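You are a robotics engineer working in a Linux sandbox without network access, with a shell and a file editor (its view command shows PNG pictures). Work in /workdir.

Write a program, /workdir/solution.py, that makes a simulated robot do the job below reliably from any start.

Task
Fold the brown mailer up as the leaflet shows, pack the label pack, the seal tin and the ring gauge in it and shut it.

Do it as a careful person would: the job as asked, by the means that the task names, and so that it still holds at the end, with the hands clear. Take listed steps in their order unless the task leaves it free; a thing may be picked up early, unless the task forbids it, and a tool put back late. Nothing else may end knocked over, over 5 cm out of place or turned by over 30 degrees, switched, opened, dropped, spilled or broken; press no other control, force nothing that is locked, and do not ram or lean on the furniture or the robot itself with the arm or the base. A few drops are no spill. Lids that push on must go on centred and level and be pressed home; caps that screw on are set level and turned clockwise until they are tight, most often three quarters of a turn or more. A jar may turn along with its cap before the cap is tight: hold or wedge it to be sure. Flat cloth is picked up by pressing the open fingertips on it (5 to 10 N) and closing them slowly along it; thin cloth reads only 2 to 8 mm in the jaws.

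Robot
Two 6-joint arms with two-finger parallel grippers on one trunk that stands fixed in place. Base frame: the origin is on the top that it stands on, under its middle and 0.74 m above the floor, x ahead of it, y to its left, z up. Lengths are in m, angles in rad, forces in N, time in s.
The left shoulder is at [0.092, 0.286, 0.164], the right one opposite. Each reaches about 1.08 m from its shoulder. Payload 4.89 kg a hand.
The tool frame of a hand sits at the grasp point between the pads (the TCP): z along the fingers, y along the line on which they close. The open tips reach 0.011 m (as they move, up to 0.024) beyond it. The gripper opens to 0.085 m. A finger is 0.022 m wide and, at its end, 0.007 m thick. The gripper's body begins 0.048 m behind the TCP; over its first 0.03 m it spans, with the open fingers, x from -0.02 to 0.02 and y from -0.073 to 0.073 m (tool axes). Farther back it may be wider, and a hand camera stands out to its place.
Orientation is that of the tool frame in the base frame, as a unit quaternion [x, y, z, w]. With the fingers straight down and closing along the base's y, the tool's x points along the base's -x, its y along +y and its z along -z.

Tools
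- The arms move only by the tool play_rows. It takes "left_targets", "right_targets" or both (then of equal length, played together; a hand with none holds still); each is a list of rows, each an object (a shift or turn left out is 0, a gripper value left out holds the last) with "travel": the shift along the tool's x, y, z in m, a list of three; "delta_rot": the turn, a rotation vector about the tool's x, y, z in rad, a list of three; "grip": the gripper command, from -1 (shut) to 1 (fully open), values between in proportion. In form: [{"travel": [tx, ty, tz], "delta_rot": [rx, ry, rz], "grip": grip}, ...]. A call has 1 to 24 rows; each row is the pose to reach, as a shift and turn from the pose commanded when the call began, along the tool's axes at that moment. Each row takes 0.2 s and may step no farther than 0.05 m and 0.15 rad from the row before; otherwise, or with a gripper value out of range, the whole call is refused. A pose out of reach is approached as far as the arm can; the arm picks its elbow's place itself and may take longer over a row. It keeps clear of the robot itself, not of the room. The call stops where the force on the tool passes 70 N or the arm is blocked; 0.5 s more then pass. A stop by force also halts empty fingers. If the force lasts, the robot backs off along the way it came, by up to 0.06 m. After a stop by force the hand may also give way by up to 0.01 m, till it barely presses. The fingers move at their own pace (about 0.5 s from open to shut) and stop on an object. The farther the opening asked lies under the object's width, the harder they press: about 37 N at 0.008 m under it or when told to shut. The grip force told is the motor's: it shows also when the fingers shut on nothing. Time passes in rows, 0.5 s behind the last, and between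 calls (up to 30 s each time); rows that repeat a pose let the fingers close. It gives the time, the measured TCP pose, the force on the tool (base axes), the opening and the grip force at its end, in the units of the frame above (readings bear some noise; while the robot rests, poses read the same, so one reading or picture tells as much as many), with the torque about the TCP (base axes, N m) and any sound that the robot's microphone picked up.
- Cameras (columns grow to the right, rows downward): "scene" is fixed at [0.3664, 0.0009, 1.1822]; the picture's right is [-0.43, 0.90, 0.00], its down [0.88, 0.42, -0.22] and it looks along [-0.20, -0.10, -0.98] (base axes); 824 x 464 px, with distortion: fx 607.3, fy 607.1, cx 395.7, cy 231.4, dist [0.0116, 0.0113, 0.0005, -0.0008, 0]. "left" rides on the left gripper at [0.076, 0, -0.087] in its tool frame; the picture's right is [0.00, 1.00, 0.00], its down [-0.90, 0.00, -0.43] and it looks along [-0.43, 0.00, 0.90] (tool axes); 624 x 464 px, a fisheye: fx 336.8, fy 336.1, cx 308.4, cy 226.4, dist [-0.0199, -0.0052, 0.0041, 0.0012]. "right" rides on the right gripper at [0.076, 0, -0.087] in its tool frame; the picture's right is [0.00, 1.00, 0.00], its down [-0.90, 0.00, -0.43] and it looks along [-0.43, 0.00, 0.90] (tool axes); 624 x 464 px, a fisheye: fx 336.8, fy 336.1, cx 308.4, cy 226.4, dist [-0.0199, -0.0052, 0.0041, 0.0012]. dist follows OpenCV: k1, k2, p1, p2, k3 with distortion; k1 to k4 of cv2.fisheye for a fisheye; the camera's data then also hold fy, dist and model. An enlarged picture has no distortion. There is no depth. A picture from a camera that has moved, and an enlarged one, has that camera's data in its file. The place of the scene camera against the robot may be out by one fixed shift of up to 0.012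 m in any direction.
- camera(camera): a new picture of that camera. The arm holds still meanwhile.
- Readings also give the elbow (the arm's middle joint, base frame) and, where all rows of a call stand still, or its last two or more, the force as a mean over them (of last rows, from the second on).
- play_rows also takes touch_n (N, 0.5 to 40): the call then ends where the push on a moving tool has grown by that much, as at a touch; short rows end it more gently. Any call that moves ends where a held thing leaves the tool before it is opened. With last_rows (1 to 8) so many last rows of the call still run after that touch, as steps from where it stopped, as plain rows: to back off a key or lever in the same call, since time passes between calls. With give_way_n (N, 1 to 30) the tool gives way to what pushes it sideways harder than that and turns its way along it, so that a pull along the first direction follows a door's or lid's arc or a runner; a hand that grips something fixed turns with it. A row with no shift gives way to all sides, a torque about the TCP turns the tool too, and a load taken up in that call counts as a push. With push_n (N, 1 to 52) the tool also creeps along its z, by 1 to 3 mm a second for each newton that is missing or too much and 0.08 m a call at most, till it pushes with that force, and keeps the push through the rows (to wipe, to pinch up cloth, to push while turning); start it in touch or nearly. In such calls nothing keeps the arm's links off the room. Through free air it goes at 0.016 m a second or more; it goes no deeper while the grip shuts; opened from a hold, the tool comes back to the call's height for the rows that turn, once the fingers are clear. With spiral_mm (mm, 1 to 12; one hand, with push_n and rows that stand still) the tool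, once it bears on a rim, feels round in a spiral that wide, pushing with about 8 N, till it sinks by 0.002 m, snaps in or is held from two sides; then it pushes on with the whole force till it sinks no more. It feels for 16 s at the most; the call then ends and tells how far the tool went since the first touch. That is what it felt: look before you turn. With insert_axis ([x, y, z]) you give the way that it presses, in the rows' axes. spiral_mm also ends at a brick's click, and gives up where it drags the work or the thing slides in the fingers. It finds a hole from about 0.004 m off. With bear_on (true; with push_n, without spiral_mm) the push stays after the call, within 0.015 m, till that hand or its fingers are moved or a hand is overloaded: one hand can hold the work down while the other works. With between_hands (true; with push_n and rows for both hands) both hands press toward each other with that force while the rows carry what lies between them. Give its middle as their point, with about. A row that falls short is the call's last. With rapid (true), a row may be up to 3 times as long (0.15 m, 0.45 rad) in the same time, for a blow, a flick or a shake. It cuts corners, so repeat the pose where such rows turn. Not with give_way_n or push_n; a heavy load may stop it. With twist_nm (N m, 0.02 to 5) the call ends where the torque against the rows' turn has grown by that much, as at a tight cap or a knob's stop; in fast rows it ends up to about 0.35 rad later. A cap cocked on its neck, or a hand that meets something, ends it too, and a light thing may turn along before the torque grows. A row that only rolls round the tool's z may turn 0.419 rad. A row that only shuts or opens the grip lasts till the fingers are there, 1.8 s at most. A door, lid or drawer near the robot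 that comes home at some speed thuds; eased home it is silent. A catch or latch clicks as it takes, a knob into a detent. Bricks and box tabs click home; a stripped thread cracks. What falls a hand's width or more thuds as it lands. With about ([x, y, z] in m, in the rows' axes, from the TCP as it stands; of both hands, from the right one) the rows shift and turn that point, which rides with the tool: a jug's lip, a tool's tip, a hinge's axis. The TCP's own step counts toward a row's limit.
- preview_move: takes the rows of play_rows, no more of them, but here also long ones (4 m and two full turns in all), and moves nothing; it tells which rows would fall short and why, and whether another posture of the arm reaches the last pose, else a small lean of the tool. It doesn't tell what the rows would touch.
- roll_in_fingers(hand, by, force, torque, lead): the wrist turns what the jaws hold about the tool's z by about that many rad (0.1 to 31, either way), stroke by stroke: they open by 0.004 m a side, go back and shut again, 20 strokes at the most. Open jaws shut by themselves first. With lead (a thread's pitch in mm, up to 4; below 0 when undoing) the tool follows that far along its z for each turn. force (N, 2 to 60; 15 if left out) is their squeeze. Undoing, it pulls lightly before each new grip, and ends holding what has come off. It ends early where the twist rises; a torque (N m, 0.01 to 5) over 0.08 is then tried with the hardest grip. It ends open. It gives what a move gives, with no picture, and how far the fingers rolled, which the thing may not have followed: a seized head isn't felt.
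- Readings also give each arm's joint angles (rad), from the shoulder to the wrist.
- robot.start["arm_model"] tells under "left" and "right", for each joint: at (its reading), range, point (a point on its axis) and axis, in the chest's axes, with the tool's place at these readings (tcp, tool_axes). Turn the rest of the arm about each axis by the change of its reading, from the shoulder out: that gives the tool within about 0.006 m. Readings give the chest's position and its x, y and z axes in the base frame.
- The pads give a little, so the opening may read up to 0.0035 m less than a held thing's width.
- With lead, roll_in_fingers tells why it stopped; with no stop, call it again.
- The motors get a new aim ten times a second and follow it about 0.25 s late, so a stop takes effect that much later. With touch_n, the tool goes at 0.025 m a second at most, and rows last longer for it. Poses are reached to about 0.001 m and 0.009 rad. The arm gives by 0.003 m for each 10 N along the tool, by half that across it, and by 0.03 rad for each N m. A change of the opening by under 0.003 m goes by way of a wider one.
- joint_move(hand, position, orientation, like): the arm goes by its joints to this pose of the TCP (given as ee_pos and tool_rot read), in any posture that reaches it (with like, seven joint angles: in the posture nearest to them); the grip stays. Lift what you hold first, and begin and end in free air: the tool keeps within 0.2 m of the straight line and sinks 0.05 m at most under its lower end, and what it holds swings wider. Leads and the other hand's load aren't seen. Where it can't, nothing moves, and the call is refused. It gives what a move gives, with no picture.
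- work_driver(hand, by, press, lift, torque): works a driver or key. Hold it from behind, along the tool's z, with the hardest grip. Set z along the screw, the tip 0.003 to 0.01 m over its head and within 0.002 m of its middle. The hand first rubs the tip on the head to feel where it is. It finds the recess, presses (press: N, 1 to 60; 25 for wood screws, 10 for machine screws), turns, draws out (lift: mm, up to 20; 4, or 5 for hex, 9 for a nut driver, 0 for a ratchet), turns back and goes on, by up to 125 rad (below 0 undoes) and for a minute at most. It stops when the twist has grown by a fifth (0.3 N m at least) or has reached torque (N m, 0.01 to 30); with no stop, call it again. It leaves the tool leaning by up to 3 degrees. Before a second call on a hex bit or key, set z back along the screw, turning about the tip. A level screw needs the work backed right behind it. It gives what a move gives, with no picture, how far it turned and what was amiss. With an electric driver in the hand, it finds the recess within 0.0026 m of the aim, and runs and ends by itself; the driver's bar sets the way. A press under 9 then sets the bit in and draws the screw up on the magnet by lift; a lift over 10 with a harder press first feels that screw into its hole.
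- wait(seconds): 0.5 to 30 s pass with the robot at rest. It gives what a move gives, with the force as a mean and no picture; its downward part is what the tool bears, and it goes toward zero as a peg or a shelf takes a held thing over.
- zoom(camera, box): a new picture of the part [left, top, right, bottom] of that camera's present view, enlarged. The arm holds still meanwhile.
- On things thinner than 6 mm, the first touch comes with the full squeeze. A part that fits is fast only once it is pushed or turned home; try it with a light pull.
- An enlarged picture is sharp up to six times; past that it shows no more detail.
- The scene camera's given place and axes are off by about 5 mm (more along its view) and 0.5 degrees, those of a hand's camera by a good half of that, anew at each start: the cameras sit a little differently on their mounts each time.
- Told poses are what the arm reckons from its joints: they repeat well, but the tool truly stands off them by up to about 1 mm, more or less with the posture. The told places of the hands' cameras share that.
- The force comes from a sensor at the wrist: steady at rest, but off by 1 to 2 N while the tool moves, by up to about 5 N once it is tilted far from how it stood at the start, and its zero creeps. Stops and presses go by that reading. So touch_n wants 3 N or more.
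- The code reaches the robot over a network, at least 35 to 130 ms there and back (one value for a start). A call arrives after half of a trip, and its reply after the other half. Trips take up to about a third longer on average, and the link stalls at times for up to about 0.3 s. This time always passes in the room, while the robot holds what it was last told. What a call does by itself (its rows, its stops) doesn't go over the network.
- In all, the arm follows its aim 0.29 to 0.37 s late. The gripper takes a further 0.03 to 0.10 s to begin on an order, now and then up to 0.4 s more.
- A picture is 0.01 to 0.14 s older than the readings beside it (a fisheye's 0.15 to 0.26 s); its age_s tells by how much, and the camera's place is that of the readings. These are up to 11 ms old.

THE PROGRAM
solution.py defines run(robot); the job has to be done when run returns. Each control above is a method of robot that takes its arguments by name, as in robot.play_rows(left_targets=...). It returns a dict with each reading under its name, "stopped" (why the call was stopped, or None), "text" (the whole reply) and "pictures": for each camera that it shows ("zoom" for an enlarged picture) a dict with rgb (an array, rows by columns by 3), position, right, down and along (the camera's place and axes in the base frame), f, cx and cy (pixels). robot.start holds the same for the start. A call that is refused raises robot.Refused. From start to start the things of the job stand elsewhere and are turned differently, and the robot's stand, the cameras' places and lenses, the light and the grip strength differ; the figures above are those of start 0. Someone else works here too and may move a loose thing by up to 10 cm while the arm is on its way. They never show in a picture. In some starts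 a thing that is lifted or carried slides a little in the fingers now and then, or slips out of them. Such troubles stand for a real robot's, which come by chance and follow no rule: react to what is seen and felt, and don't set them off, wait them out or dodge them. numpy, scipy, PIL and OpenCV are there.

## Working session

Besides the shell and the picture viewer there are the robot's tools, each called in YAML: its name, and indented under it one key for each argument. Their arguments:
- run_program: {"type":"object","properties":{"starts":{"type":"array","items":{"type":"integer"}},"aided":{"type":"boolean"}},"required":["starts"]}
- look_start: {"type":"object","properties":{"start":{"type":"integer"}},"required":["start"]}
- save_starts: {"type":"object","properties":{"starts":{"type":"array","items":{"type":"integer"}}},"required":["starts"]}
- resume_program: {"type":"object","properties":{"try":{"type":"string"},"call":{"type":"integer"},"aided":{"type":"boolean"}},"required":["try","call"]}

Start 0 reads:
time: 0.0
left_ee_pos: [0.6378, 0.4202, 0.2463]
left_tool_rot: [0.0, 1.0, 0.0, 0.0]
left_ft_force: [0.0, 0.0, 0.0]
left_torque: [0.0, 0.0, 0.0]
left_grip_width: 0.0852
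left_finger_force: 0.0
left_joint angles: [-0.234, 0.192, 0.0, 1.618, 1.812, 1.571, -0.234]
left_elbow: [0.1399, 0.432, 0.5809]
right_ee_pos: [0.6277, -0.1369, 0.2734]
right_tool_rot: [0.0, 1.0, -0.001, 0.0]
right_ft_force: [0.0, 0.0, 0.0]
right_torque: [0.0, 0.0, 0.0]
right_grip_width: 0.0852
right_finger_force: 0.0
right_joint angles: [0.25, 0.316, 0.0, 1.389, 1.703, 1.573, 0.25]
right_elbow: [0.186, -0.381, 0.568]
chest position: [0.0001, -0.0, 0.1639]
chest axes: [[1.0, 0.0, 0.0], [0.0, 1.0, 0.0], [0.0, 0.0, 1.0]]
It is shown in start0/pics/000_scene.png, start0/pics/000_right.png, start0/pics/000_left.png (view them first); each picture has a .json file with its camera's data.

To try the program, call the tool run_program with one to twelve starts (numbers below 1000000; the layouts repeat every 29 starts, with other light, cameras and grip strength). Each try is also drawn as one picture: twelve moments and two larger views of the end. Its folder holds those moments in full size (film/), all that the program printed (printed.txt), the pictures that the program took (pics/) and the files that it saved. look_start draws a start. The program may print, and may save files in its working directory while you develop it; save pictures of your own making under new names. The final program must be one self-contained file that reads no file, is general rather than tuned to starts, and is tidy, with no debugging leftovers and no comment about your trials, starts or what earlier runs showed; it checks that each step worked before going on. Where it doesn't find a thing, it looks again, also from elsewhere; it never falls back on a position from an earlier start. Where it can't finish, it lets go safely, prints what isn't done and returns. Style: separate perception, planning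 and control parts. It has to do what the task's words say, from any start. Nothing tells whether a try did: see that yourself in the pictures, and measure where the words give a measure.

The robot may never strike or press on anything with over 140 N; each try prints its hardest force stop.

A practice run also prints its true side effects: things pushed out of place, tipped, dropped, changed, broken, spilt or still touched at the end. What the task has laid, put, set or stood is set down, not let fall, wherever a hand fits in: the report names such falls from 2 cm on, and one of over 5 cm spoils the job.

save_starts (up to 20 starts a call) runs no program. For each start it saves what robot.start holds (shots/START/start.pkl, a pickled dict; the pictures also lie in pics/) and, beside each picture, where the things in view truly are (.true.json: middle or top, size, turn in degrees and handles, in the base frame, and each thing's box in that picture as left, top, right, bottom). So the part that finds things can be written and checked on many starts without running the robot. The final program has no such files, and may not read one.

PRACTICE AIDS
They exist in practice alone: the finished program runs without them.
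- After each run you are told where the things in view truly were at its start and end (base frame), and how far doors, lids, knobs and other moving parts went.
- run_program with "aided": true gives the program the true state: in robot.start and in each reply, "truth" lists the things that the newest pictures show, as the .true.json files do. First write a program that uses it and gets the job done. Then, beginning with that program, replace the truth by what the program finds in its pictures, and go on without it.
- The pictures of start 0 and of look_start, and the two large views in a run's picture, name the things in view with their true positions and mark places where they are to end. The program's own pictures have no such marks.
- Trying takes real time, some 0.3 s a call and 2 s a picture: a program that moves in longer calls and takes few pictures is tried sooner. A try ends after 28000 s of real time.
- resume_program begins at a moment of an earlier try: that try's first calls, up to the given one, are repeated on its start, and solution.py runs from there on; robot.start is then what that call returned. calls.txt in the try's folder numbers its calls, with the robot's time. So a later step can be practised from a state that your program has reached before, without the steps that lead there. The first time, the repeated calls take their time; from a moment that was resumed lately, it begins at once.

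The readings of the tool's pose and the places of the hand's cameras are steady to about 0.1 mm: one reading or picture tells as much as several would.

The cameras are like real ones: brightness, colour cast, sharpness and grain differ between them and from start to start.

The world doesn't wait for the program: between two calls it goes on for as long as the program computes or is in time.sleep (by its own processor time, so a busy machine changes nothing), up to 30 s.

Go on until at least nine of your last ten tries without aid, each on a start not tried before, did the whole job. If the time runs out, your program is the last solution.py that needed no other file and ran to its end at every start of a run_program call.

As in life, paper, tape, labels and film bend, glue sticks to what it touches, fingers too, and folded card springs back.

```bash
cd /workdir; ls -laR . | head -50; for f in start0/pics/*.json; do echo $f; cat $f; echo; done; nproc; free -g; python3 -c "import cv2, scipy, numpy; print(cv2.__version__, scipy.__version__, numpy.__version__)"
```

```text
.:
total 16
drwxr-xr-x  4 agent agent 4096 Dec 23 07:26 .
drwxr-xr-x 22 root  root  4096 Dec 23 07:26 ..
drwxr-xr-x  2 agent agent 4096 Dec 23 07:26 pics
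drwxr-xr-x  3 agent agent 4096 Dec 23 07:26 start0

./pics:
total 8
drwxr-xr-x 2 agent agent 4096 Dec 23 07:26 .
drwxr-xr-x 4 agent agent 4096 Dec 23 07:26 ..

./start0:
total 12
drwxr-xr-x 3 agent agent 4096 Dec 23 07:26 .
drwxr-xr-x 4 agent agent 4096 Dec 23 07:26 ..
drwxr-xr-x 2 agent agent 4096 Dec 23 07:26 pics

./start0/pics:
total 1096
drwxr-xr-x 2 agent agent   4096 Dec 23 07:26 .
drwxr-xr-x 3 agent agent   4096 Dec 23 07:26 ..
-rw-r--r-- 1 agent agent    274 Jan  1  1970 000_left.json
-rw-r--r-- 1 agent agent 335672 Jan  1  1970 000_left.png
-rw-r--r-- 1 agent agent    274 Jan  1  1970 000_right.json
-rw-r--r-- 1 agent agent 276018 Jan  1  1970 000_right.png
-rw-r--r-- 1 agent agent    275 Jan  1  1970 000_scene.json
-rw-r--r-- 1 agent agent 486919 Jan  1  1970 000_scene.png
start0/pics/000_left.json
{"position": [0.5614, 0.4206, 0.3334], "right": [0.0006, 1.0, -0.0005], "down": [0.9022, -0.0003, 0.4313], "along": [0.4313, -0.0007, -0.9022], "f": 336.8, "cx": 308.4, "cy": 226.4, "fy": 336.1, "dist": [-0.0199, -0.0052, 0.0041, 0.0012], "model": "fisheye", "age_s": 0.242}
start0/pics/000_right.json
{"position": [0.5508, -0.1367, 0.3604], "right": [0.0004, 1.0, -0.0018], "down": [0.9027, 0.0004, 0.4304], "along": [0.4304, -0.0019, -0.9027], "f": 336.8, "cx": 308.4, "cy": 226.4, "fy": 336.1, "dist": [-0.0199, -0.0052, 0.0041, 0.0012], "model": "fisheye", "age_s": 0.189}
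start0/pics/000_scene.json
{"position": [0.3664, 0.0009, 1.1822], "right": [-0.4337, 0.9011, 0.0], "down": [0.8787, 0.4229, -0.2213], "along": [-0.1994, -0.096, -0.9752], "f": 607.3, "cx": 395.7, "cy": 231.4, "fy": 607.1, "dist": [0.0116, 0.0113, 0.0005, -0.0008, 0], "model": "radial", "age_s": 0.029}
2
               total        used        free      shared  buff/cache   available
Mem:               3           0           3           0           0           3
Swap:              0           0           0
4.12.0 1.16.1 2.3.5
```

View /workdir/start0/pics/000_scene.png

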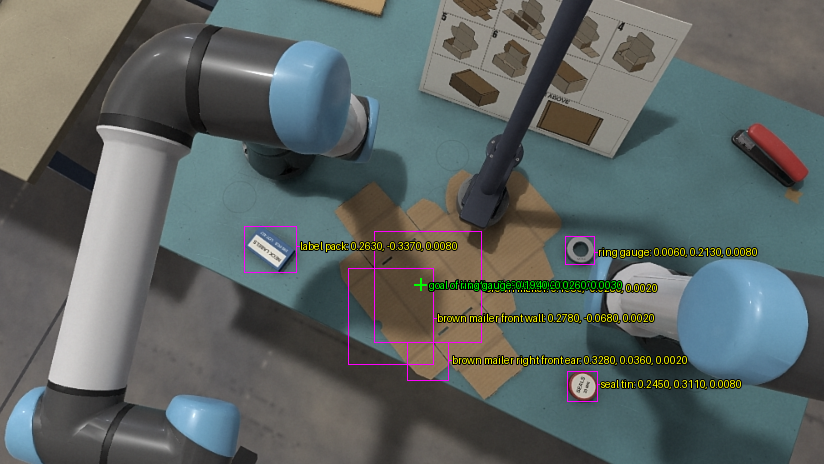

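View /workdir/start0/pics/000_left.png

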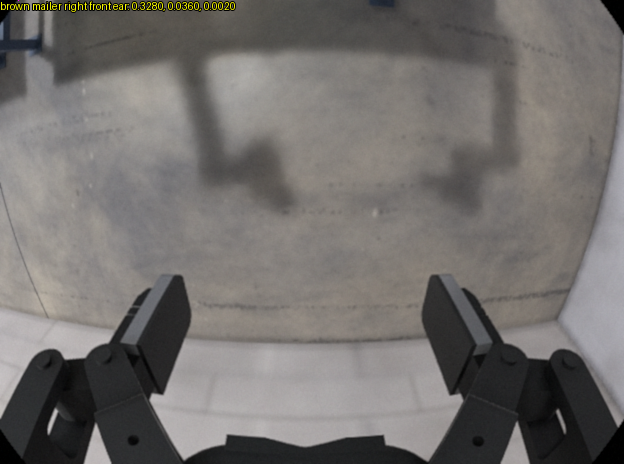

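View /workdir/start0/pics/000_right.png

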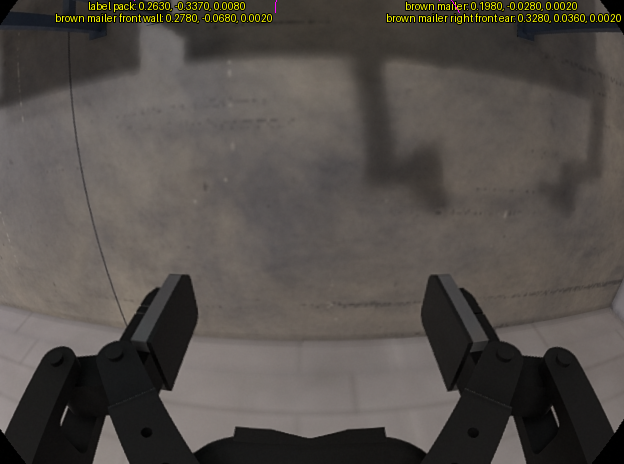

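save_starts:
  starts: [0,1,2,3,4,5,6,7,8,9,10,11,12,13,14,15,16,17,18,19]

```text
shots/0: start.pkl, pics/000_scene.true.json, pics/000_right.true.json, pics/000_left.true.json
shots/1: start.pkl, pics/000_scene.true.json, pics/000_right.true.json, pics/000_left.true.json
shots/2: start.pkl, pics/000_scene.true.json, pics/000_right.true.json, pics/000_left.true.json
shots/3: start.pkl, pics/000_scene.true.json, pics/000_right.true.json, pics/000_left.true.json
shots/4: start.pkl, pics/000_scene.true.json, pics/000_right.true.json, pics/000_left.true.json
shots/5: start.pkl, pics/000_scene.true.json, pics/000_right.true.json, pics/000_left.true.json
shots/6: start.pkl, pics/000_scene.true.json, pics/000_right.true.json, pics/000_left.true.json
shots/7: start.pkl, pics/000_scene.true.json, pics/000_right.true.json, pics/000_left.true.json
shots/8: start.pkl, pics/000_scene.true.json, pics/000_right.true.json, pics/000_left.true.json
shots/9: start.pkl, pics/000_scene.true.json, pics/000_right.true.json, pics/000_left.true.json
shots/10: start.pkl, pics/000_scene.true.json, pics/000_right.true.json, pics/000_left.true.json
shots/11: start.pkl, pics/000_scene.true.json, pics/000_right.true.json, pics/000_left.true.json
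shots/12: start.pkl, pics/000_scene.true.json, pics/000_right.true.json, pics/000_left.true.json
shots/13: start.pkl, pics/000_scene.true.json, pics/000_right.true.json, pics/000_left.true.json
shots/14: start.pkl, pics/000_scene.true.json, pics/000_right.true.json, pics/000_left.true.json
shots/15: start.pkl, pics/000_scene.true.json, pics/000_right.true.json, pics/000_left.true.json
shots/16: start.pkl, pics/000_scene.true.json, pics/000_right.true.json, pics/000_left.true.json
shots/17: start.pkl, pics/000_scene.true.json, pics/000_right.true.json, pics/000_left.true.json
shots/18: start.pkl, pics/000_scene.true.json, pics/000_right.true.json, pics/000_left.true.json
shots/19: start.pkl, pics/000_scene.true.json, pics/000_right.true.json, pics/000_left.true.json
```

look_start:
  start: 1

```text
time: 0.0
left_ee_pos: [0.3659, 0.6993, 0.2642]
left_tool_rot: [0.0, 1.0, 0.0, -0.001]
left_ft_force: [0.0, 0.0, 0.0]
left_torque: [0.0, 0.0, 0.0]
left_grip_width: 0.0851
left_finger_force: 0.0
left_joint angles: [-1.07, -0.222, 0.0, 1.977, 1.756, 1.571, -1.07]
left_elbow: [0.0209, 0.335, 0.579]
right_ee_pos: [0.5499, -0.1127, 0.2522]
right_tool_rot: [0.0, 1.0, 0.0, 0.001]
right_ft_force: [0.0, 0.0, 0.0]
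right_torque: [0.0, 0.0, 0.0]
right_grip_width: 0.0851
right_finger_force: 0.1
right_joint angles: [0.326, 0.19, 0.0, 1.606, 1.796, 1.571, 0.326]
right_elbow: [0.1341, -0.388, 0.5812]
chest position: [-0.0001, -0.0, 0.1639]
chest axes: [[1.0, 0.0, 0.0], [0.0, 1.0, 0.0], [0.0, 0.0, 1.0]]
pictures: runs/002_start1/pics/000_scene.png, runs/002_start1/pics/000_right.png, runs/002_start1/pics/000_left.png
```

```bash
cd /workdir; ls -R shots/0 runs; cat shots/0/pics/000_scene.true.json; echo; python3 -c "
import pickle
d=pickle.load(open('shots/0/start.pkl','rb'))
for k,v in d.items():
    if k=='pictures':
        for c,p in v.items(): print(c,{a:(b if a!='rgb' else b.shape) for a,b in p.items()})
    else: print(k,v)
"
```

```text
runs:
002_start1

runs/002_start1:
pics

runs/002_start1/pics:
000_left.json
000_left.png
000_right.json
000_right.png
000_scene.json
000_scene.png

shots/0:
pics
start.pkl

shots/0/pics:
000_left.json
000_left.png
000_left.true.json
000_right.json
000_right.png
000_right.true.json
000_scene.json
000_scene.png
000_scene.true.json
{"time_s": 0.0, "things": [{"name": "brown mailer", "centre": [0.198, -0.028, 0.002], "size": [0.186, 0.113, 0.003], "yaw": 64.0, "tilt": 0, "foot_top_z": [0.0, 0.003], "box": [374, 231, 481, 342]}, {"name": "label pack", "centre": [0.263, -0.337, 0.008], "size": [0.085, 0.052, 0.016], "yaw": -101.0, "tilt": 0, "foot_top_z": [0.0, 0.016], "box": [244, 226, 296, 272]}, {"name": "brown mailer inside", "top": [0.194, -0.026, 0.003], "size": [0.142, 0.086], "yaw": 64.0}, {"name": "seal tin", "centre": [0.245, 0.311, 0.008], "size": [0.052, 0.052, 0.016], "yaw": -179.0, "tilt": 0, "foot_top_z": [0.0, 0.016], "box": [567, 371, 597, 401]}, {"name": "ring gauge", "centre": [0.006, 0.213, 0.008], "size": [0.053, 0.053, 0.016], "yaw":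 114.0, "tilt": 0, "foot_top_z": [0.0, 0.016], "box": [565, 236, 594, 264]}, {"name": "brown mailer right front ear", "centre": [0.328, 0.036, 0.002], "handles": [[0.333, 0.055, 0.002]], "moves": "turns", "axis": [0.9, -0.44, 0.0], "pivot": [0.319, 0.012, 0.002], "now": -0.0, "shut_open": [90.0, 0.0], "box": [407, 342, 448, 380]}, {"name": "brown mailer front wall", "centre": [0.278, -0.068, 0.002], "moves": "turns", "axis": [-0.44, -0.9, 0.0], "pivot": [0.248, -0.053, 0.002], "now": 0.0, "shut_open": [90.0, 0.0], "box": [348, 268, 433, 364]}]}
stopped None
text time: 0.0
left_ee_pos: [0.6378, 0.4202, 0.2463]
left_tool_rot: [0.0, 1.0, 0.0, 0.0]
left_ft_force: [0.0, 0.0, 0.0]
left_torque: [0.0, 0.0, 0.0]
left_grip_width: 0.0852
left_finger_force: 0.0
left_joint angles: [-0.234, 0.192, 0.0, 1.618, 1.812, 1.571, -0.234]
left_elbow: [0.1399, 0.432, 0.5809]
right_ee_pos: [0.6277, -0.1369, 0.2734]
right_tool_rot: [0.0, 1.0, -0.001, 0.0]
right_ft_force: [0.0, 0.0, 0.0]
right_torque: [0.0, 0.0, 0.0]
right_grip_width: 0.0852
right_finger_force: 0.0
right_joint angles: [0.25, 0.316, 0.0, 1.389, 1.703, 1.573, 0.25]
right_elbow: [0.186, -0.381, 0.568]
chest position: [0.0001, -0.0, 0.1639]
chest axes: [[1.0, 0.0, 0.0], [0.0, 1.0, 0.0], [0.0, 0.0, 1.0]]
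time 0.0
left_ee_pos [0.6378, 0.4202, 0.2463]
left_tool_rot [0.0, 1.0, 0.0, 0.0]
left_ft_force [0.0, 0.0, 0.0]
left_torque [0.0, 0.0, 0.0]
left_grip_width 0.0852
left_finger_force 0.0
left_joint angles [-0.234, 0.192, 0.0, 1.618, 1.812, 1.571, -0.234]
left_elbow [0.1399, 0.432, 0.5809]
right_ee_pos [0.6277, -0.1369, 0.2734]
right_tool_rot [0.0, 1.0, -0.001, 0.0]
right_ft_force [0.0, 0.0, 0.0]
right_torque [0.0, 0.0, 0.0]
right_grip_width 0.0852
right_finger_force 0.0
right_joint angles [0.25, 0.316, 0.0, 1.389, 1.703, 1.573, 0.25]
right_elbow [0.186, -0.381, 0.568]
chest position [0.0001, -0.0, 0.1639]
chest axes [[1.0, 0.0, 0.0], [0.0, 1.0, 0.0], [0.0, 0.0, 1.0]]
scene {'position': array([3.6640e-01, 9.0000e-04, 1.1822e+00]), 'right': array([-0.4337,  0.9011,  0.    ]), 'down': array([ 0.8787,  0.4229, -0.2213]), 'along': array([-0.1994, -0.096 , -0.9752]), 'f': 607.3, 'cx': 395.7, 'cy': 231.4, 'fy': 607.1, 'dist': array([ 0.0116,  0.0113,  0.0005, -0.0008,  0.    ]), 'model': 'radial', 'age_s': 0.029, 'rgb': (464, 824, 3)}
right {'position': array([ 0.5508, -0.1367,  0.3604]), 'right': array([ 4.0e-04,  1.0e+00, -1.8e-03]), 'down': array([9.027e-01, 4.000e-04, 4.304e-01]), 'along': array([ 0.4304, -0.0019, -0.9027]), 'f': 336.8, 'cx': 308.4, 'cy': 226.4, 'fy': 336.1, 'dist': array([-0.0199, -0.0052,  0.0041,  0.0012]), 'model': 'fisheye', 'age_s': 0.189, 'rgb': (464, 624, 3)}
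left {'position': array([0.5614, 0.4206, 0.3334]), 'right': array([ 6.e-04,  1.e+00, -5.e-04]), 'down': array([ 9.022e-01, -3.000e-04,  4.313e-01]), 'along': array([ 4.313e-01, -7.000e-04, -9.022e-01]), 'f': 336.8, 'cx': 308.4, 'cy': 226.4, 'fy': 336.1, 'dist': array([-0.0199, -0.0052,  0.0041,  0.0012]), 'model': 'fisheye', 'age_s': 0.242, 'rgb': (464, 624, 3)}
arm_model {'left': {'at': [-0.2344, 0.19199, 0.0, 1.61844, 1.81078, 1.5708, -0.23475], 'range': [[-2.96706, 2.96706], [-1.65806, 1.95477], [0.0, 0.0], [0.03491, 2.86234], [-1.15192, 4.76475], [-2.96706, 2.96706], [-3.05433, 3.05433]], 'point': [[0.06, 0.42, 0.0], [0.0921, 0.2858, 0.0], [0.0921, 0.2858, 0.0], [0.1405, 0.432, 0.4172], [0.5108, 0.5205, 0.3242], [0.5404, 0.397, 0.3242], [0.6377, 0.4202, 0.2242]], 'axis': [[0.0, 0.0, -1.0], [-0.2323, 0.9726, 0.0], [0.0, 0.0, 0.0], [-0.2323, 0.9726, 0.0], [0.2323, -0.9726, 0.0], [0.9726, 0.2323, 0.0004], [-0.0004, -0.0001, 1.0]], 'slides': [False, False, False, False, False, False, False], 'tcp': [0.6377, 0.4202, 0.0822], 'tool_axes': [[-1.0, 0.0002, -0.0004], [0.0002, 1.0, 0.0001], [0.0004, 0.0001, -1.0]]}, 'right': {'at': [0.25028, 0.31556, 0.0, 1.38928, 1.70414, 1.57184, 0.25028], 'range': [[-2.96706, 2.96706], [-1.65806, 1.95477], [0.0, 0.0], [0.03491, 2.86234], [-1.15192, 4.76475], [-2.96706, 2.96706], [-3.05433, 3.05433]], 'point': [[0.06, -0.42, 0.0], [0.0258, -0.2863, 0.0], [0.0258, -0.2863, 0.0], [0.186, -0.3806, 0.4041], [0.5624, -0.2843, 0.3517], [0.5309, -0.1613, 0.3517], [0.6278, -0.1366, 0.2516]], 'axis': [[0.0, 0.0, 1.0], [-0.2477, 0.9688, 0.0], [0.0, 0.0, 0.0], [-0.2477, 0.9688, 0.0], [0.2477, -0.9688, 0.0], [-0.9688, -0.2477, 0.0007], [-0.0004, -0.0011, -1.0]], 'slides': [False, False, False, False, False, False, False], 'tcp': [0.6277, -0.1368, 0.1096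], 'tool_axes': [[-1.0, -0.0001, 0.0004], [-0.0001, 1.0, -0.0011], [-0.0004, -0.0011, -1.0]]}}
```

View /workdir/runs/002_start1/pics/000_scene.png

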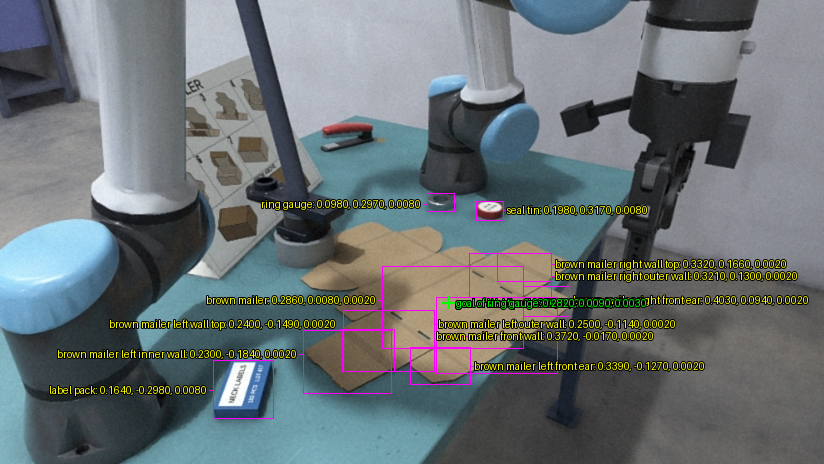

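save_starts:
  starts: [20,21,22,23,24,25,26,27,28]

```text
shots/20: start.pkl, pics/000_scene.true.json, pics/000_right.true.json, pics/000_left.true.json
shots/21: start.pkl, pics/000_scene.true.json, pics/000_right.true.json, pics/000_left.true.json
shots/22: start.pkl, pics/000_scene.true.json, pics/000_right.true.json, pics/000_left.true.json
shots/23: start.pkl, pics/000_scene.true.json, pics/000_right.true.json, pics/000_left.true.json
shots/24: start.pkl, pics/000_scene.true.json, pics/000_right.true.json, pics/000_left.true.json
shots/25: start.pkl, pics/000_scene.true.json, pics/000_right.true.json, pics/000_left.true.json
shots/26: start.pkl, pics/000_scene.true.json, pics/000_right.true.json, pics/000_left.true.json
shots/27: start.pkl, pics/000_scene.true.json, pics/000_right.true.json, pics/000_left.true.json
shots/28: start.pkl, pics/000_scene.true.json, pics/000_right.true.json, pics/000_left.true.json
```

```bash
cd /workdir; mkdir -p dev view; cat > dev/overview.py <<'E'
import pickle, json, numpy as np, cv2
ims=[]
for s in range(29):
    d=pickle.load(open(f'shots/{s}/start.pkl','rb'))
    p=d['pictures']['scene']
    t=json.load(open(f'shots/{s}/pics/000_scene.true.json'))
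    print(s,'cam',np.round(p['position'],2),'along',np.round(p['along'],2),'f',p['f'],p['rgb'].shape, p['model'],'L',np.round(d['left_ee_pos'],2),'R',np.round(d['right_ee_pos'],2),'chest',d['chest position'])
    for th in t['things']:
        if th['name'] in('brown mailer','label pack','seal tin','ring gauge','brown mailer inside'):
            print('    ',th['name'],th.get('centre',th.get('top')),th['size'],th['yaw'])
    im=cv2.resize(p['rgb'][:,:,::-1],(660,372))
    cv2.putText(im,str(s),(5,25),0,1,(0,0,255),2)
    ims.append(im)
ims.append(ims[0]*0)
for k in range(0,30,6):
    g=np.vstack([np.hstack(ims[k+i*2:k+i*2+2]) for i in range(3)])
    cv2.imwrite(f'view/ov{k//6}.png',g)
E
python3 dev/overview.py
```

```text
0 cam [0.37 0.   1.18] along [-0.2  -0.1  -0.98] f 607.3 (464, 824, 3) radial L [0.64 0.42 0.25] R [ 0.63 -0.14  0.27] chest [0.0001, -0.0, 0.1639]
     brown mailer [0.198, -0.028, 0.002] [0.186, 0.113, 0.003] 64.0
     label pack [0.263, -0.337, 0.008] [0.085, 0.052, 0.016] -101.0
     brown mailer inside [0.194, -0.026, 0.003] [0.142, 0.086] 64.0
     seal tin [0.245, 0.311, 0.008] [0.052, 0.052, 0.016] -179.0
     ring gauge [0.006, 0.213, 0.008] [0.053, 0.053, 0.016] 114.0
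1 cam [ 0.62 -0.65  0.51] along [-0.49  0.74 -0.47] f 590.5 (464, 824, 3) radial L [0.37 0.7  0.26] R [ 0.55 -0.11  0.25] chest [-0.0001, -0.0, 0.1639]
     brown mailer [0.286, 0.008, 0.002] [0.186, 0.113, 0.003] 74.0
     label pack [0.164, -0.298, 0.008] [0.085, 0.052, 0.016] 124.0
     brown mailer inside [0.282, 0.009, 0.003] [0.142, 0.086] 74.0
     seal tin [0.198, 0.317, 0.008] [0.052, 0.052, 0.016] -96.0
     ring gauge [0.098, 0.297, 0.008] [0.053, 0.053, 0.016] 74.0
2 cam [ 0.93 -0.39  0.45] along [-0.73  0.6  -0.34] f 633.1 (464, 824, 3) radial L [0.51 0.6  0.27] R [0.47 0.07 0.25] chest [0.0001, 0.0, 0.1639]
     brown mailer [0.193, 0.069, 0.002] [0.186, 0.113, 0.003] 92.0
     label pack [0.033, -0.194, 0.008] [0.085, 0.052, 0.016] 70.0
     brown mailer inside [0.189, 0.069, 0.003] [0.142, 0.086] 92.0
     seal tin [0.314, 0.359, 0.008] [0.052, 0.052, 0.016] 133.0
     ring gauge [0.073, 0.237, 0.008] [0.053, 0.053, 0.016] -90.0
3 cam [ 0.41 -1.97  1.09] along [-0.13  0.9  -0.42] f 633.1 (464, 824, 3) radial L [0.55 0.49 0.25] R [0.47 0.03 0.29] chest [0.0001, -0.0001, 0.1641]
     brown mailer [0.247, 0.05, 0.002] [0.186, 0.113, 0.003] 108.0
     brown mailer inside [0.244, 0.049, 0.003] [0.142, 0.086] 108.0
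     seal tin [0.04, 0.196, 0.008] [0.052, 0.052, 0.016] 89.0
     ring gauge [0.232, 0.312, 0.008] [0.053, 0.053, 0.016] -70.0
4 cam [ 0.28 -0.1   1.06] along [-0.07  0.16 -0.99] f 555.6 (464, 824, 3) radial L [0.41 0.45 0.25] R [0.47 0.01 0.29] chest [0.0, -0.0, 0.164]
     brown mailer [0.317, 0.065, 0.002] [0.186, 0.113, 0.003] 86.0
     label pack [0.101, -0.305, 0.008] [0.085, 0.052, 0.016] -175.0
     brown mailer inside [0.313, 0.065, 0.003] [0.142, 0.086] 86.0
     seal tin [0.058, 0.256, 0.008] [0.052, 0.052, 0.016] -137.0
     ring gauge [0.295, 0.348, 0.008] [0.053, 0.053, 0.016] -94.0
5 cam [1.21 0.69 0.66] along [-0.72 -0.55 -0.42] f 633.1 (464, 824, 3) radial L [0.5  0.43 0.3 ] R [ 0.47 -0.01  0.34] chest [-0.0002, 0.0001, 0.164]
     brown mailer [0.254, 0.073, 0.002] [0.186, 0.113, 0.003] 124.0
     label pack [0.186, -0.335, 0.008] [0.085, 0.052, 0.016] 70.0
     brown mailer inside [0.251, 0.071, 0.003] [0.142, 0.086] 124.0
     seal tin [0.29, 0.308, 0.008] [0.052, 0.052, 0.016] -51.0
     ring gauge [-0.001, 0.285, 0.008] [0.053, 0.053, 0.016] -124.0
6 cam [ 1.01 -0.92  0.5 ] along [-0.56  0.77 -0.31] f 633.1 (464, 824, 3) radial L [0.59 0.32 0.27] R [ 0.54 -0.17  0.26] chest [-0.0001, 0.0, 0.164]
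     brown mailer [0.318, -0.011, 0.002] [0.186, 0.113, 0.003] 90.0
     label pack [0.184, -0.286, 0.008] [0.085, 0.052, 0.016] 92.0
     brown mailer inside [0.314, -0.011, 0.003] [0.142, 0.086] 90.0
     seal tin [0.226, 0.336, 0.008] [0.052, 0.052, 0.016] 178.0
     ring gauge [0.229, 0.253, 0.008] [0.053, 0.053, 0.016] -176.0
7 cam [0.89 0.55 0.36] along [-0.67 -0.69 -0.26] f 633.1 (464, 824, 3) radial L [0.55 0.12 0.27] R [ 0.55 -0.34  0.31] chest [0.0, 0.0, 0.1639]
     brown mailer [0.269, -0.115, 0.002] [0.186, 0.113, 0.003] 72.0
     label pack [0.314, -0.425, 0.008] [0.085, 0.052, 0.016] 161.0
     brown mailer inside [0.265, -0.113, 0.003] [0.142, 0.086] 72.0
     seal tin [0.257, 0.149, 0.008] [0.052, 0.052, 0.016] 40.0
     ring gauge [0.169, 0.278, 0.008] [0.053, 0.053, 0.016] -165.0
8 cam [ 0.26 -0.04  1.08] along [-0.04  0.1  -0.99] f 411.3 (464, 824, 3) radial L [0.48 0.47 0.25] R [ 0.56 -0.04  0.32] chest [-0.0001, 0.0001, 0.1637]
     brown mailer [0.172, 0.02, 0.002] [0.186, 0.113, 0.003] 122.0
     label pack [0.164, -0.237, 0.008] [0.085, 0.052, 0.016] 44.0
     brown mailer inside [0.168, 0.018, 0.003] [0.142, 0.086] 122.0
     seal tin [0.233, 0.259, 0.008] [0.052, 0.052, 0.016] -43.0
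     ring gauge [0.275, 0.44, 0.008] [0.053, 0.053, 0.016] -120.0
9 cam [0.73 0.55 0.34] along [-0.57 -0.79 -0.24] f 633.1 (464, 824, 3) radial L [0.56 0.01 0.25] R [ 0.47 -0.63  0.26] chest [-0.0001, 0.0, 0.1641]
     brown mailer [0.288, -0.131, 0.002] [0.186, 0.113, 0.003] 99.0
     label pack [0.243, -0.578, 0.008] [0.085, 0.052, 0.016] -124.0
     brown mailer inside [0.284, -0.131, 0.003] [0.142, 0.086] 99.0
     seal tin [0.103, 0.082, 0.008] [0.052, 0.052, 0.016] 6.0
     ring gauge [0.196, 0.18, 0.008] [0.053, 0.053, 0.016] 178.0
10 cam [ 0.81 -0.67  0.54] along [-0.6   0.66 -0.46] f 633.1 (464, 824, 3) radial L [0.53 0.32 0.31] R [ 0.66 -0.23  0.28] chest [0.0, 0.0, 0.1641]
     brown mailer [0.171, -0.048, 0.002] [0.186, 0.113, 0.003] 113.0
     label pack [0.216, -0.361, 0.008] [0.085, 0.052, 0.016] 118.0
     brown mailer inside [0.168, -0.049, 0.003] [0.142, 0.086] 113.0
     seal tin [0.217, 0.239, 0.008] [0.052, 0.052, 0.016] -147.0
     ring gauge [0.293, 0.354, 0.008] [0.053, 0.053, 0.016] -163.0
11 cam [ 0.75 -0.58  0.34] along [-0.61  0.75 -0.26] f 633.1 (464, 824, 3) radial L [0.44 0.47 0.27] R [0.47 0.01 0.27] chest [-0.0, -0.0, 0.1639]
     brown mailer [0.299, 0.096, 0.002] [0.186, 0.113, 0.003] 100.0
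     label pack [0.091, -0.224, 0.008] [0.085, 0.052, 0.016] -112.0
     brown mailer inside [0.295, 0.095, 0.003] [0.142, 0.086] 100.0
     seal tin [0.331, 0.399, 0.008] [0.052, 0.052, 0.016] -46.0
     ring gauge [0.165, 0.331, 0.008] [0.053, 0.053, 0.016] 40.0
12 cam [ 0.36 -0.07  1.05] along [-0.15 -0.01 -0.99] f 519.4 (464, 824, 3) radial L [0.51 0.24 0.29] R [ 0.56 -0.27  0.25] chest [-0.0003, 0.0, 0.1638]
     brown mailer [0.26, -0.038, 0.002] [0.186, 0.113, 0.003] 68.0
     label pack [0.249, -0.396, 0.008] [0.085, 0.052, 0.016] -112.0
     brown mailer inside [0.257, -0.037, 0.003] [0.142, 0.086] 68.0
     seal tin [0.252, 0.313, 0.008] [0.052, 0.052, 0.016] -40.0
     ring gauge [0.003, 0.239, 0.008] [0.053, 0.053, 0.016] -37.0
13 cam [ 0.43 -0.18  1.06] along [-0.28  0.1  -0.96] f 498.4 (464, 824, 3) radial L [0.52 0.22 0.24] R [ 0.58 -0.35  0.24] chest [-0.0001, -0.0, 0.1638]
     brown mailer [0.287, -0.054, 0.002] [0.186, 0.113, 0.003] 78.0
     label pack [0.274, -0.444, 0.008] [0.085, 0.052, 0.016] -46.0
     brown mailer inside [0.283, -0.053, 0.003] [0.142, 0.086] 78.0
     seal tin [0.055, 0.271, 0.008] [0.052, 0.052, 0.016] 41.0
     ring gauge [0.196, 0.251, 0.008] [0.053, 0.053, 0.016] 46.0
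14 cam [-0.06  0.13  0.98] along [ 0.34 -0.04 -0.94] f 427.1 (464, 824, 3) radial L [0.48 0.29 0.28] R [ 0.55 -0.11  0.3 ] chest [0.0001, -0.0, 0.164]
     brown mailer [0.146, 0.078, 0.002] [0.186, 0.113, 0.003] -95.0
     label pack [0.26, 0.385, 0.008] [0.085, 0.052, 0.016] -99.0
     brown mailer inside [0.15, 0.077, 0.003] [0.142, 0.086] -95.0
     seal tin [0.25, -0.303, 0.008] [0.052, 0.052, 0.016] 126.0
     ring gauge [0.281, -0.157, 0.008] [0.053, 0.053, 0.016] -21.0
15 cam [ 0.12 -1.2   0.4 ] along [ 0.04  0.97 -0.22] f 633.1 (464, 824, 3) radial L [0.43 0.49 0.3 ] R [ 0.56 -0.05  0.29] chest [-0.0001, 0.0001, 0.164]
     brown mailer [0.229, 0.024, 0.002] [0.186, 0.113, 0.003] 101.0
     label pack [0.126, -0.266, 0.008] [0.085, 0.052, 0.016] -155.0
     brown mailer inside [0.225, 0.023, 0.003] [0.142, 0.086] 101.0
     seal tin [0.172, 0.361, 0.008] [0.052, 0.052, 0.016] -163.0
16 cam [0.68 0.85 0.67] along [-0.38 -0.78 -0.5 ] f 633.1 (464, 824, 3) radial L [ 0.47 -0.05  0.3 ] R [ 0.52 -0.48  0.25] chest [0.0001, -0.0001, 0.1642]
     brown mailer [0.331, -0.148, 0.002] [0.186, 0.113, 0.003] 81.0
     label pack [0.18, -0.611, 0.008] [0.085, 0.052, 0.016] -157.0
     brown mailer inside [0.327, -0.147, 0.003] [0.142, 0.086] 81.0
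     seal tin [0.328, 0.189, 0.008] [0.052, 0.052, 0.016] 92.0
     ring gauge [0.15, 0.08, 0.008] [0.053, 0.053, 0.016] 18.0
17 cam [ 1.04 -0.47  0.46] along [-0.72  0.6  -0.34] f 633.1 (464, 824, 3) radial L [0.65 0.44 0.23] R [ 0.47 -0.03  0.3 ] chest [-0.0, 0.0, 0.164]
     brown mailer [0.215, 0.023, 0.002] [0.186, 0.113, 0.003] 119.0
     label pack [0.163, -0.274, 0.008] [0.085, 0.052, 0.016] -156.0
     brown mailer inside [0.212, 0.021, 0.003] [0.142, 0.086] 119.0
     seal tin [0.267, 0.246, 0.008] [0.052, 0.052, 0.016] -88.0
     ring gauge [0.08, 0.296, 0.008] [0.053, 0.053, 0.016] -3.0
18 cam [ 0.35 -0.03  1.17] along [-0.14  0.08 -0.99] f 633.1 (464, 824, 3) radial L [0.55 0.52 0.28] R [ 0.56 -0.03  0.23] chest [0.0001, -0.0, 0.1639]
     brown mailer [0.241, 0.039, 0.002] [0.186, 0.113, 0.003] 115.0
     label pack [0.219, -0.343, 0.008] [0.085, 0.052, 0.016] -34.0
     brown mailer inside [0.237, 0.037, 0.003] [0.142, 0.086] 115.0
     seal tin [0.226, 0.381, 0.008] [0.052, 0.052, 0.016] -141.0
     ring gauge [0.349, 0.27, 0.008] [0.053, 0.053, 0.016] -28.0
19 cam [0.37 0.02 1.14] along [-0.11 -0.06 -0.99] f 397.5 (464, 824, 3) radial L [0.55 0.42 0.25] R [ 0.59 -0.1   0.26] chest [0.0, 0.0, 0.164]
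     brown mailer [0.16, 0.014, 0.002] [0.186, 0.113, 0.003] 96.0
     label pack [0.323, -0.375, 0.008] [0.085, 0.052, 0.016] -49.0
     brown mailer inside [0.156, 0.014, 0.003] [0.142, 0.086] 96.0
     seal tin [0.034, 0.225, 0.008] [0.052, 0.052, 0.016] 175.0
     ring gauge [0.29, 0.333, 0.008] [0.053, 0.053, 0.016] 121.0
20 cam [0.51 0.58 0.49] along [-0.5  -0.75 -0.43] f 602.6 (464, 824, 3) radial L [ 0.47 -0.09  0.34] R [ 0.46 -0.53  0.3 ] chest [-0.0, -0.0001, 0.1639]
     brown mailer [0.07, -0.179, 0.002] [0.186, 0.113, 0.003] 112.0
     label pack [0.152, -0.615, 0.008] [0.085, 0.052, 0.016] -109.0
     brown mailer inside [0.067, -0.181, 0.003] [0.142, 0.086] 112.0
     seal tin [0.058, 0.228, 0.008] [0.052, 0.052, 0.016] 30.0
     ring gauge [0.063, 0.136, 0.008] [0.053, 0.053, 0.016] 57.0
21 cam [0.84 0.67 0.34] along [-0.63 -0.73 -0.24] f 633.1 (464, 824, 3) radial L [0.55 0.33 0.33] R [ 0.54 -0.16  0.29] chest [-0.0002, 0.0001, 0.1641]
     brown mailer [0.278, -0.013, 0.002] [0.186, 0.113, 0.003] 67.0
     label pack [0.258, -0.383, 0.008] [0.085, 0.052, 0.016] 117.0
     brown mailer inside [0.275, -0.011, 0.003] [0.142, 0.086] 67.0
     seal tin [0.241, 0.363, 0.008] [0.052, 0.052, 0.016] -114.0
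     ring gauge [0.155, 0.237, 0.008] [0.053, 0.053, 0.016] -119.0
22 cam [0.71 0.65 0.5 ] along [-0.53 -0.75 -0.4 ] f 633.1 (464, 824, 3) radial L [0.64 0.06 0.26] R [ 0.59 -0.48  0.28] chest [0.0, -0.0001, 0.1641]
     brown mailer [0.194, -0.115, 0.002] [0.186, 0.113, 0.003] 106.0
     label pack [0.197, -0.435, 0.008] [0.085, 0.052, 0.016] -141.0
     brown mailer inside [0.19, -0.116, 0.003] [0.142, 0.086] 106.0
     seal tin [0.206, 0.215, 0.008] [0.052, 0.052, 0.016] 26.0
     ring gauge [0.026, 0.229, 0.008] [0.053, 0.053, 0.016] -94.0
23 cam [0.57 0.22 1.07] along [-0.25 -0.27 -0.93] f 491.2 (464, 824, 3) radial L [0.49 0.49 0.24] R [ 0.56 -0.03  0.32] chest [-0.0001, -0.0001, 0.1641]
     brown mailer [0.194, 0.063, 0.002] [0.186, 0.113, 0.003] 119.0
     label pack [0.364, -0.266, 0.008] [0.085, 0.052, 0.016] 42.0
     brown mailer inside [0.19, 0.062, 0.003] [0.142, 0.086] 119.0
     seal tin [0.37, 0.332, 0.008] [0.052, 0.052, 0.016] 4.0
     ring gauge [0.228, 0.267, 0.008] [0.053, 0.053, 0.016] -38.0
24 cam [ 0.74 -0.52  0.31] along [-0.55  0.81 -0.2 ] f 633.1 (464, 824, 3) radial L [0.52 0.62 0.24] R [0.47 0.02 0.25] chest [-0.0001, 0.0001, 0.164]
     brown mailer [0.171, 0.26, 0.002] [0.186, 0.113, 0.003] 85.0
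     label pack [0.111, -0.127, 0.008] [0.085, 0.052, 0.016] -70.0
     brown mailer inside [0.167, 0.261, 0.003] [0.142, 0.086] 85.0
     seal tin [0.157, 0.612, 0.008] [0.052, 0.052, 0.016] -169.0
     ring gauge [0.299, 0.478, 0.008] [0.053, 0.053, 0.016] -73.0
25 cam [ 0.96 -0.74  0.4 ] along [-0.64  0.71 -0.29] f 633.1 (464, 824, 3) radial L [0.63 0.36 0.28] R [ 0.63 -0.3   0.31] chest [-0.0001, 0.0001, 0.164]
     brown mailer [0.251, -0.017, 0.002] [0.186, 0.113, 0.003] 69.0
     label pack [0.251, -0.439, 0.008] [0.085, 0.052, 0.016] 82.0
     brown mailer inside [0.248, -0.016, 0.003] [0.142, 0.086] 69.0
     seal tin [0.168, 0.269, 0.008] [0.052, 0.052, 0.016] -92.0
     ring gauge [0.259, 0.265, 0.008] [0.053, 0.053, 0.016] -96.0
26 cam [ 0.7  -0.28  1.4 ] along [-0.31  0.09 -0.95] f 550.1 (464, 824, 3) radial L [0.55 0.11 0.27] R [ 0.46 -0.32  0.34] chest [-0.0, -0.0002, 0.1641]
     brown mailer [0.212, -0.058, 0.002] [0.186, 0.113, 0.003] 122.0
     label pack [0.38, -0.529, 0.008] [0.085, 0.052, 0.016] -85.0
     brown mailer inside [0.209, -0.06, 0.003] [0.142, 0.086] 122.0
     seal tin [0.147, 0.22, 0.008] [0.052, 0.052, 0.016] -146.0
     ring gauge [0.239, 0.208, 0.008] [0.053, 0.053, 0.016] -178.0
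27 cam [0.93 0.5  0.33] along [-0.7  -0.68 -0.22] f 633.1 (464, 824, 3) radial L [0.53 0.19 0.25] R [ 0.65 -0.26  0.24] chest [-0.0, -0.0, 0.1639]
     brown mailer [0.238, -0.062, 0.002] [0.186, 0.113, 0.003] 64.0
     label pack [0.257, -0.312, 0.008] [0.085, 0.052, 0.016] 154.0
     brown mailer inside [0.235, -0.06, 0.003] [0.142, 0.086] 64.0
     seal tin [0.176, 0.236, 0.008] [0.052, 0.052, 0.016] 81.0
     ring gauge [0.026, 0.187, 0.008] [0.053, 0.053, 0.016] 172.0
28 cam [ 1.29 -0.61  0.5 ] along [-0.84  0.46 -0.29] f 633.1 (464, 824, 3) radial L [0.61 0.09 0.27] R [ 0.47 -0.39  0.26] chest [-0.0002, -0.0001, 0.1639]
     brown mailer [0.214, -0.1, 0.002] [0.186, 0.113, 0.003] 66.0
     label pack [0.265, -0.382, 0.008] [0.085, 0.052, 0.016] 153.0
     brown mailer inside [0.211, -0.099, 0.003] [0.142, 0.086] 66.0
     seal tin [0.236, 0.242, 0.008] [0.052, 0.052, 0.016] 9.0
     ring gauge [-0.005, 0.223, 0.008] [0.053, 0.053, 0.016] -97.0
```

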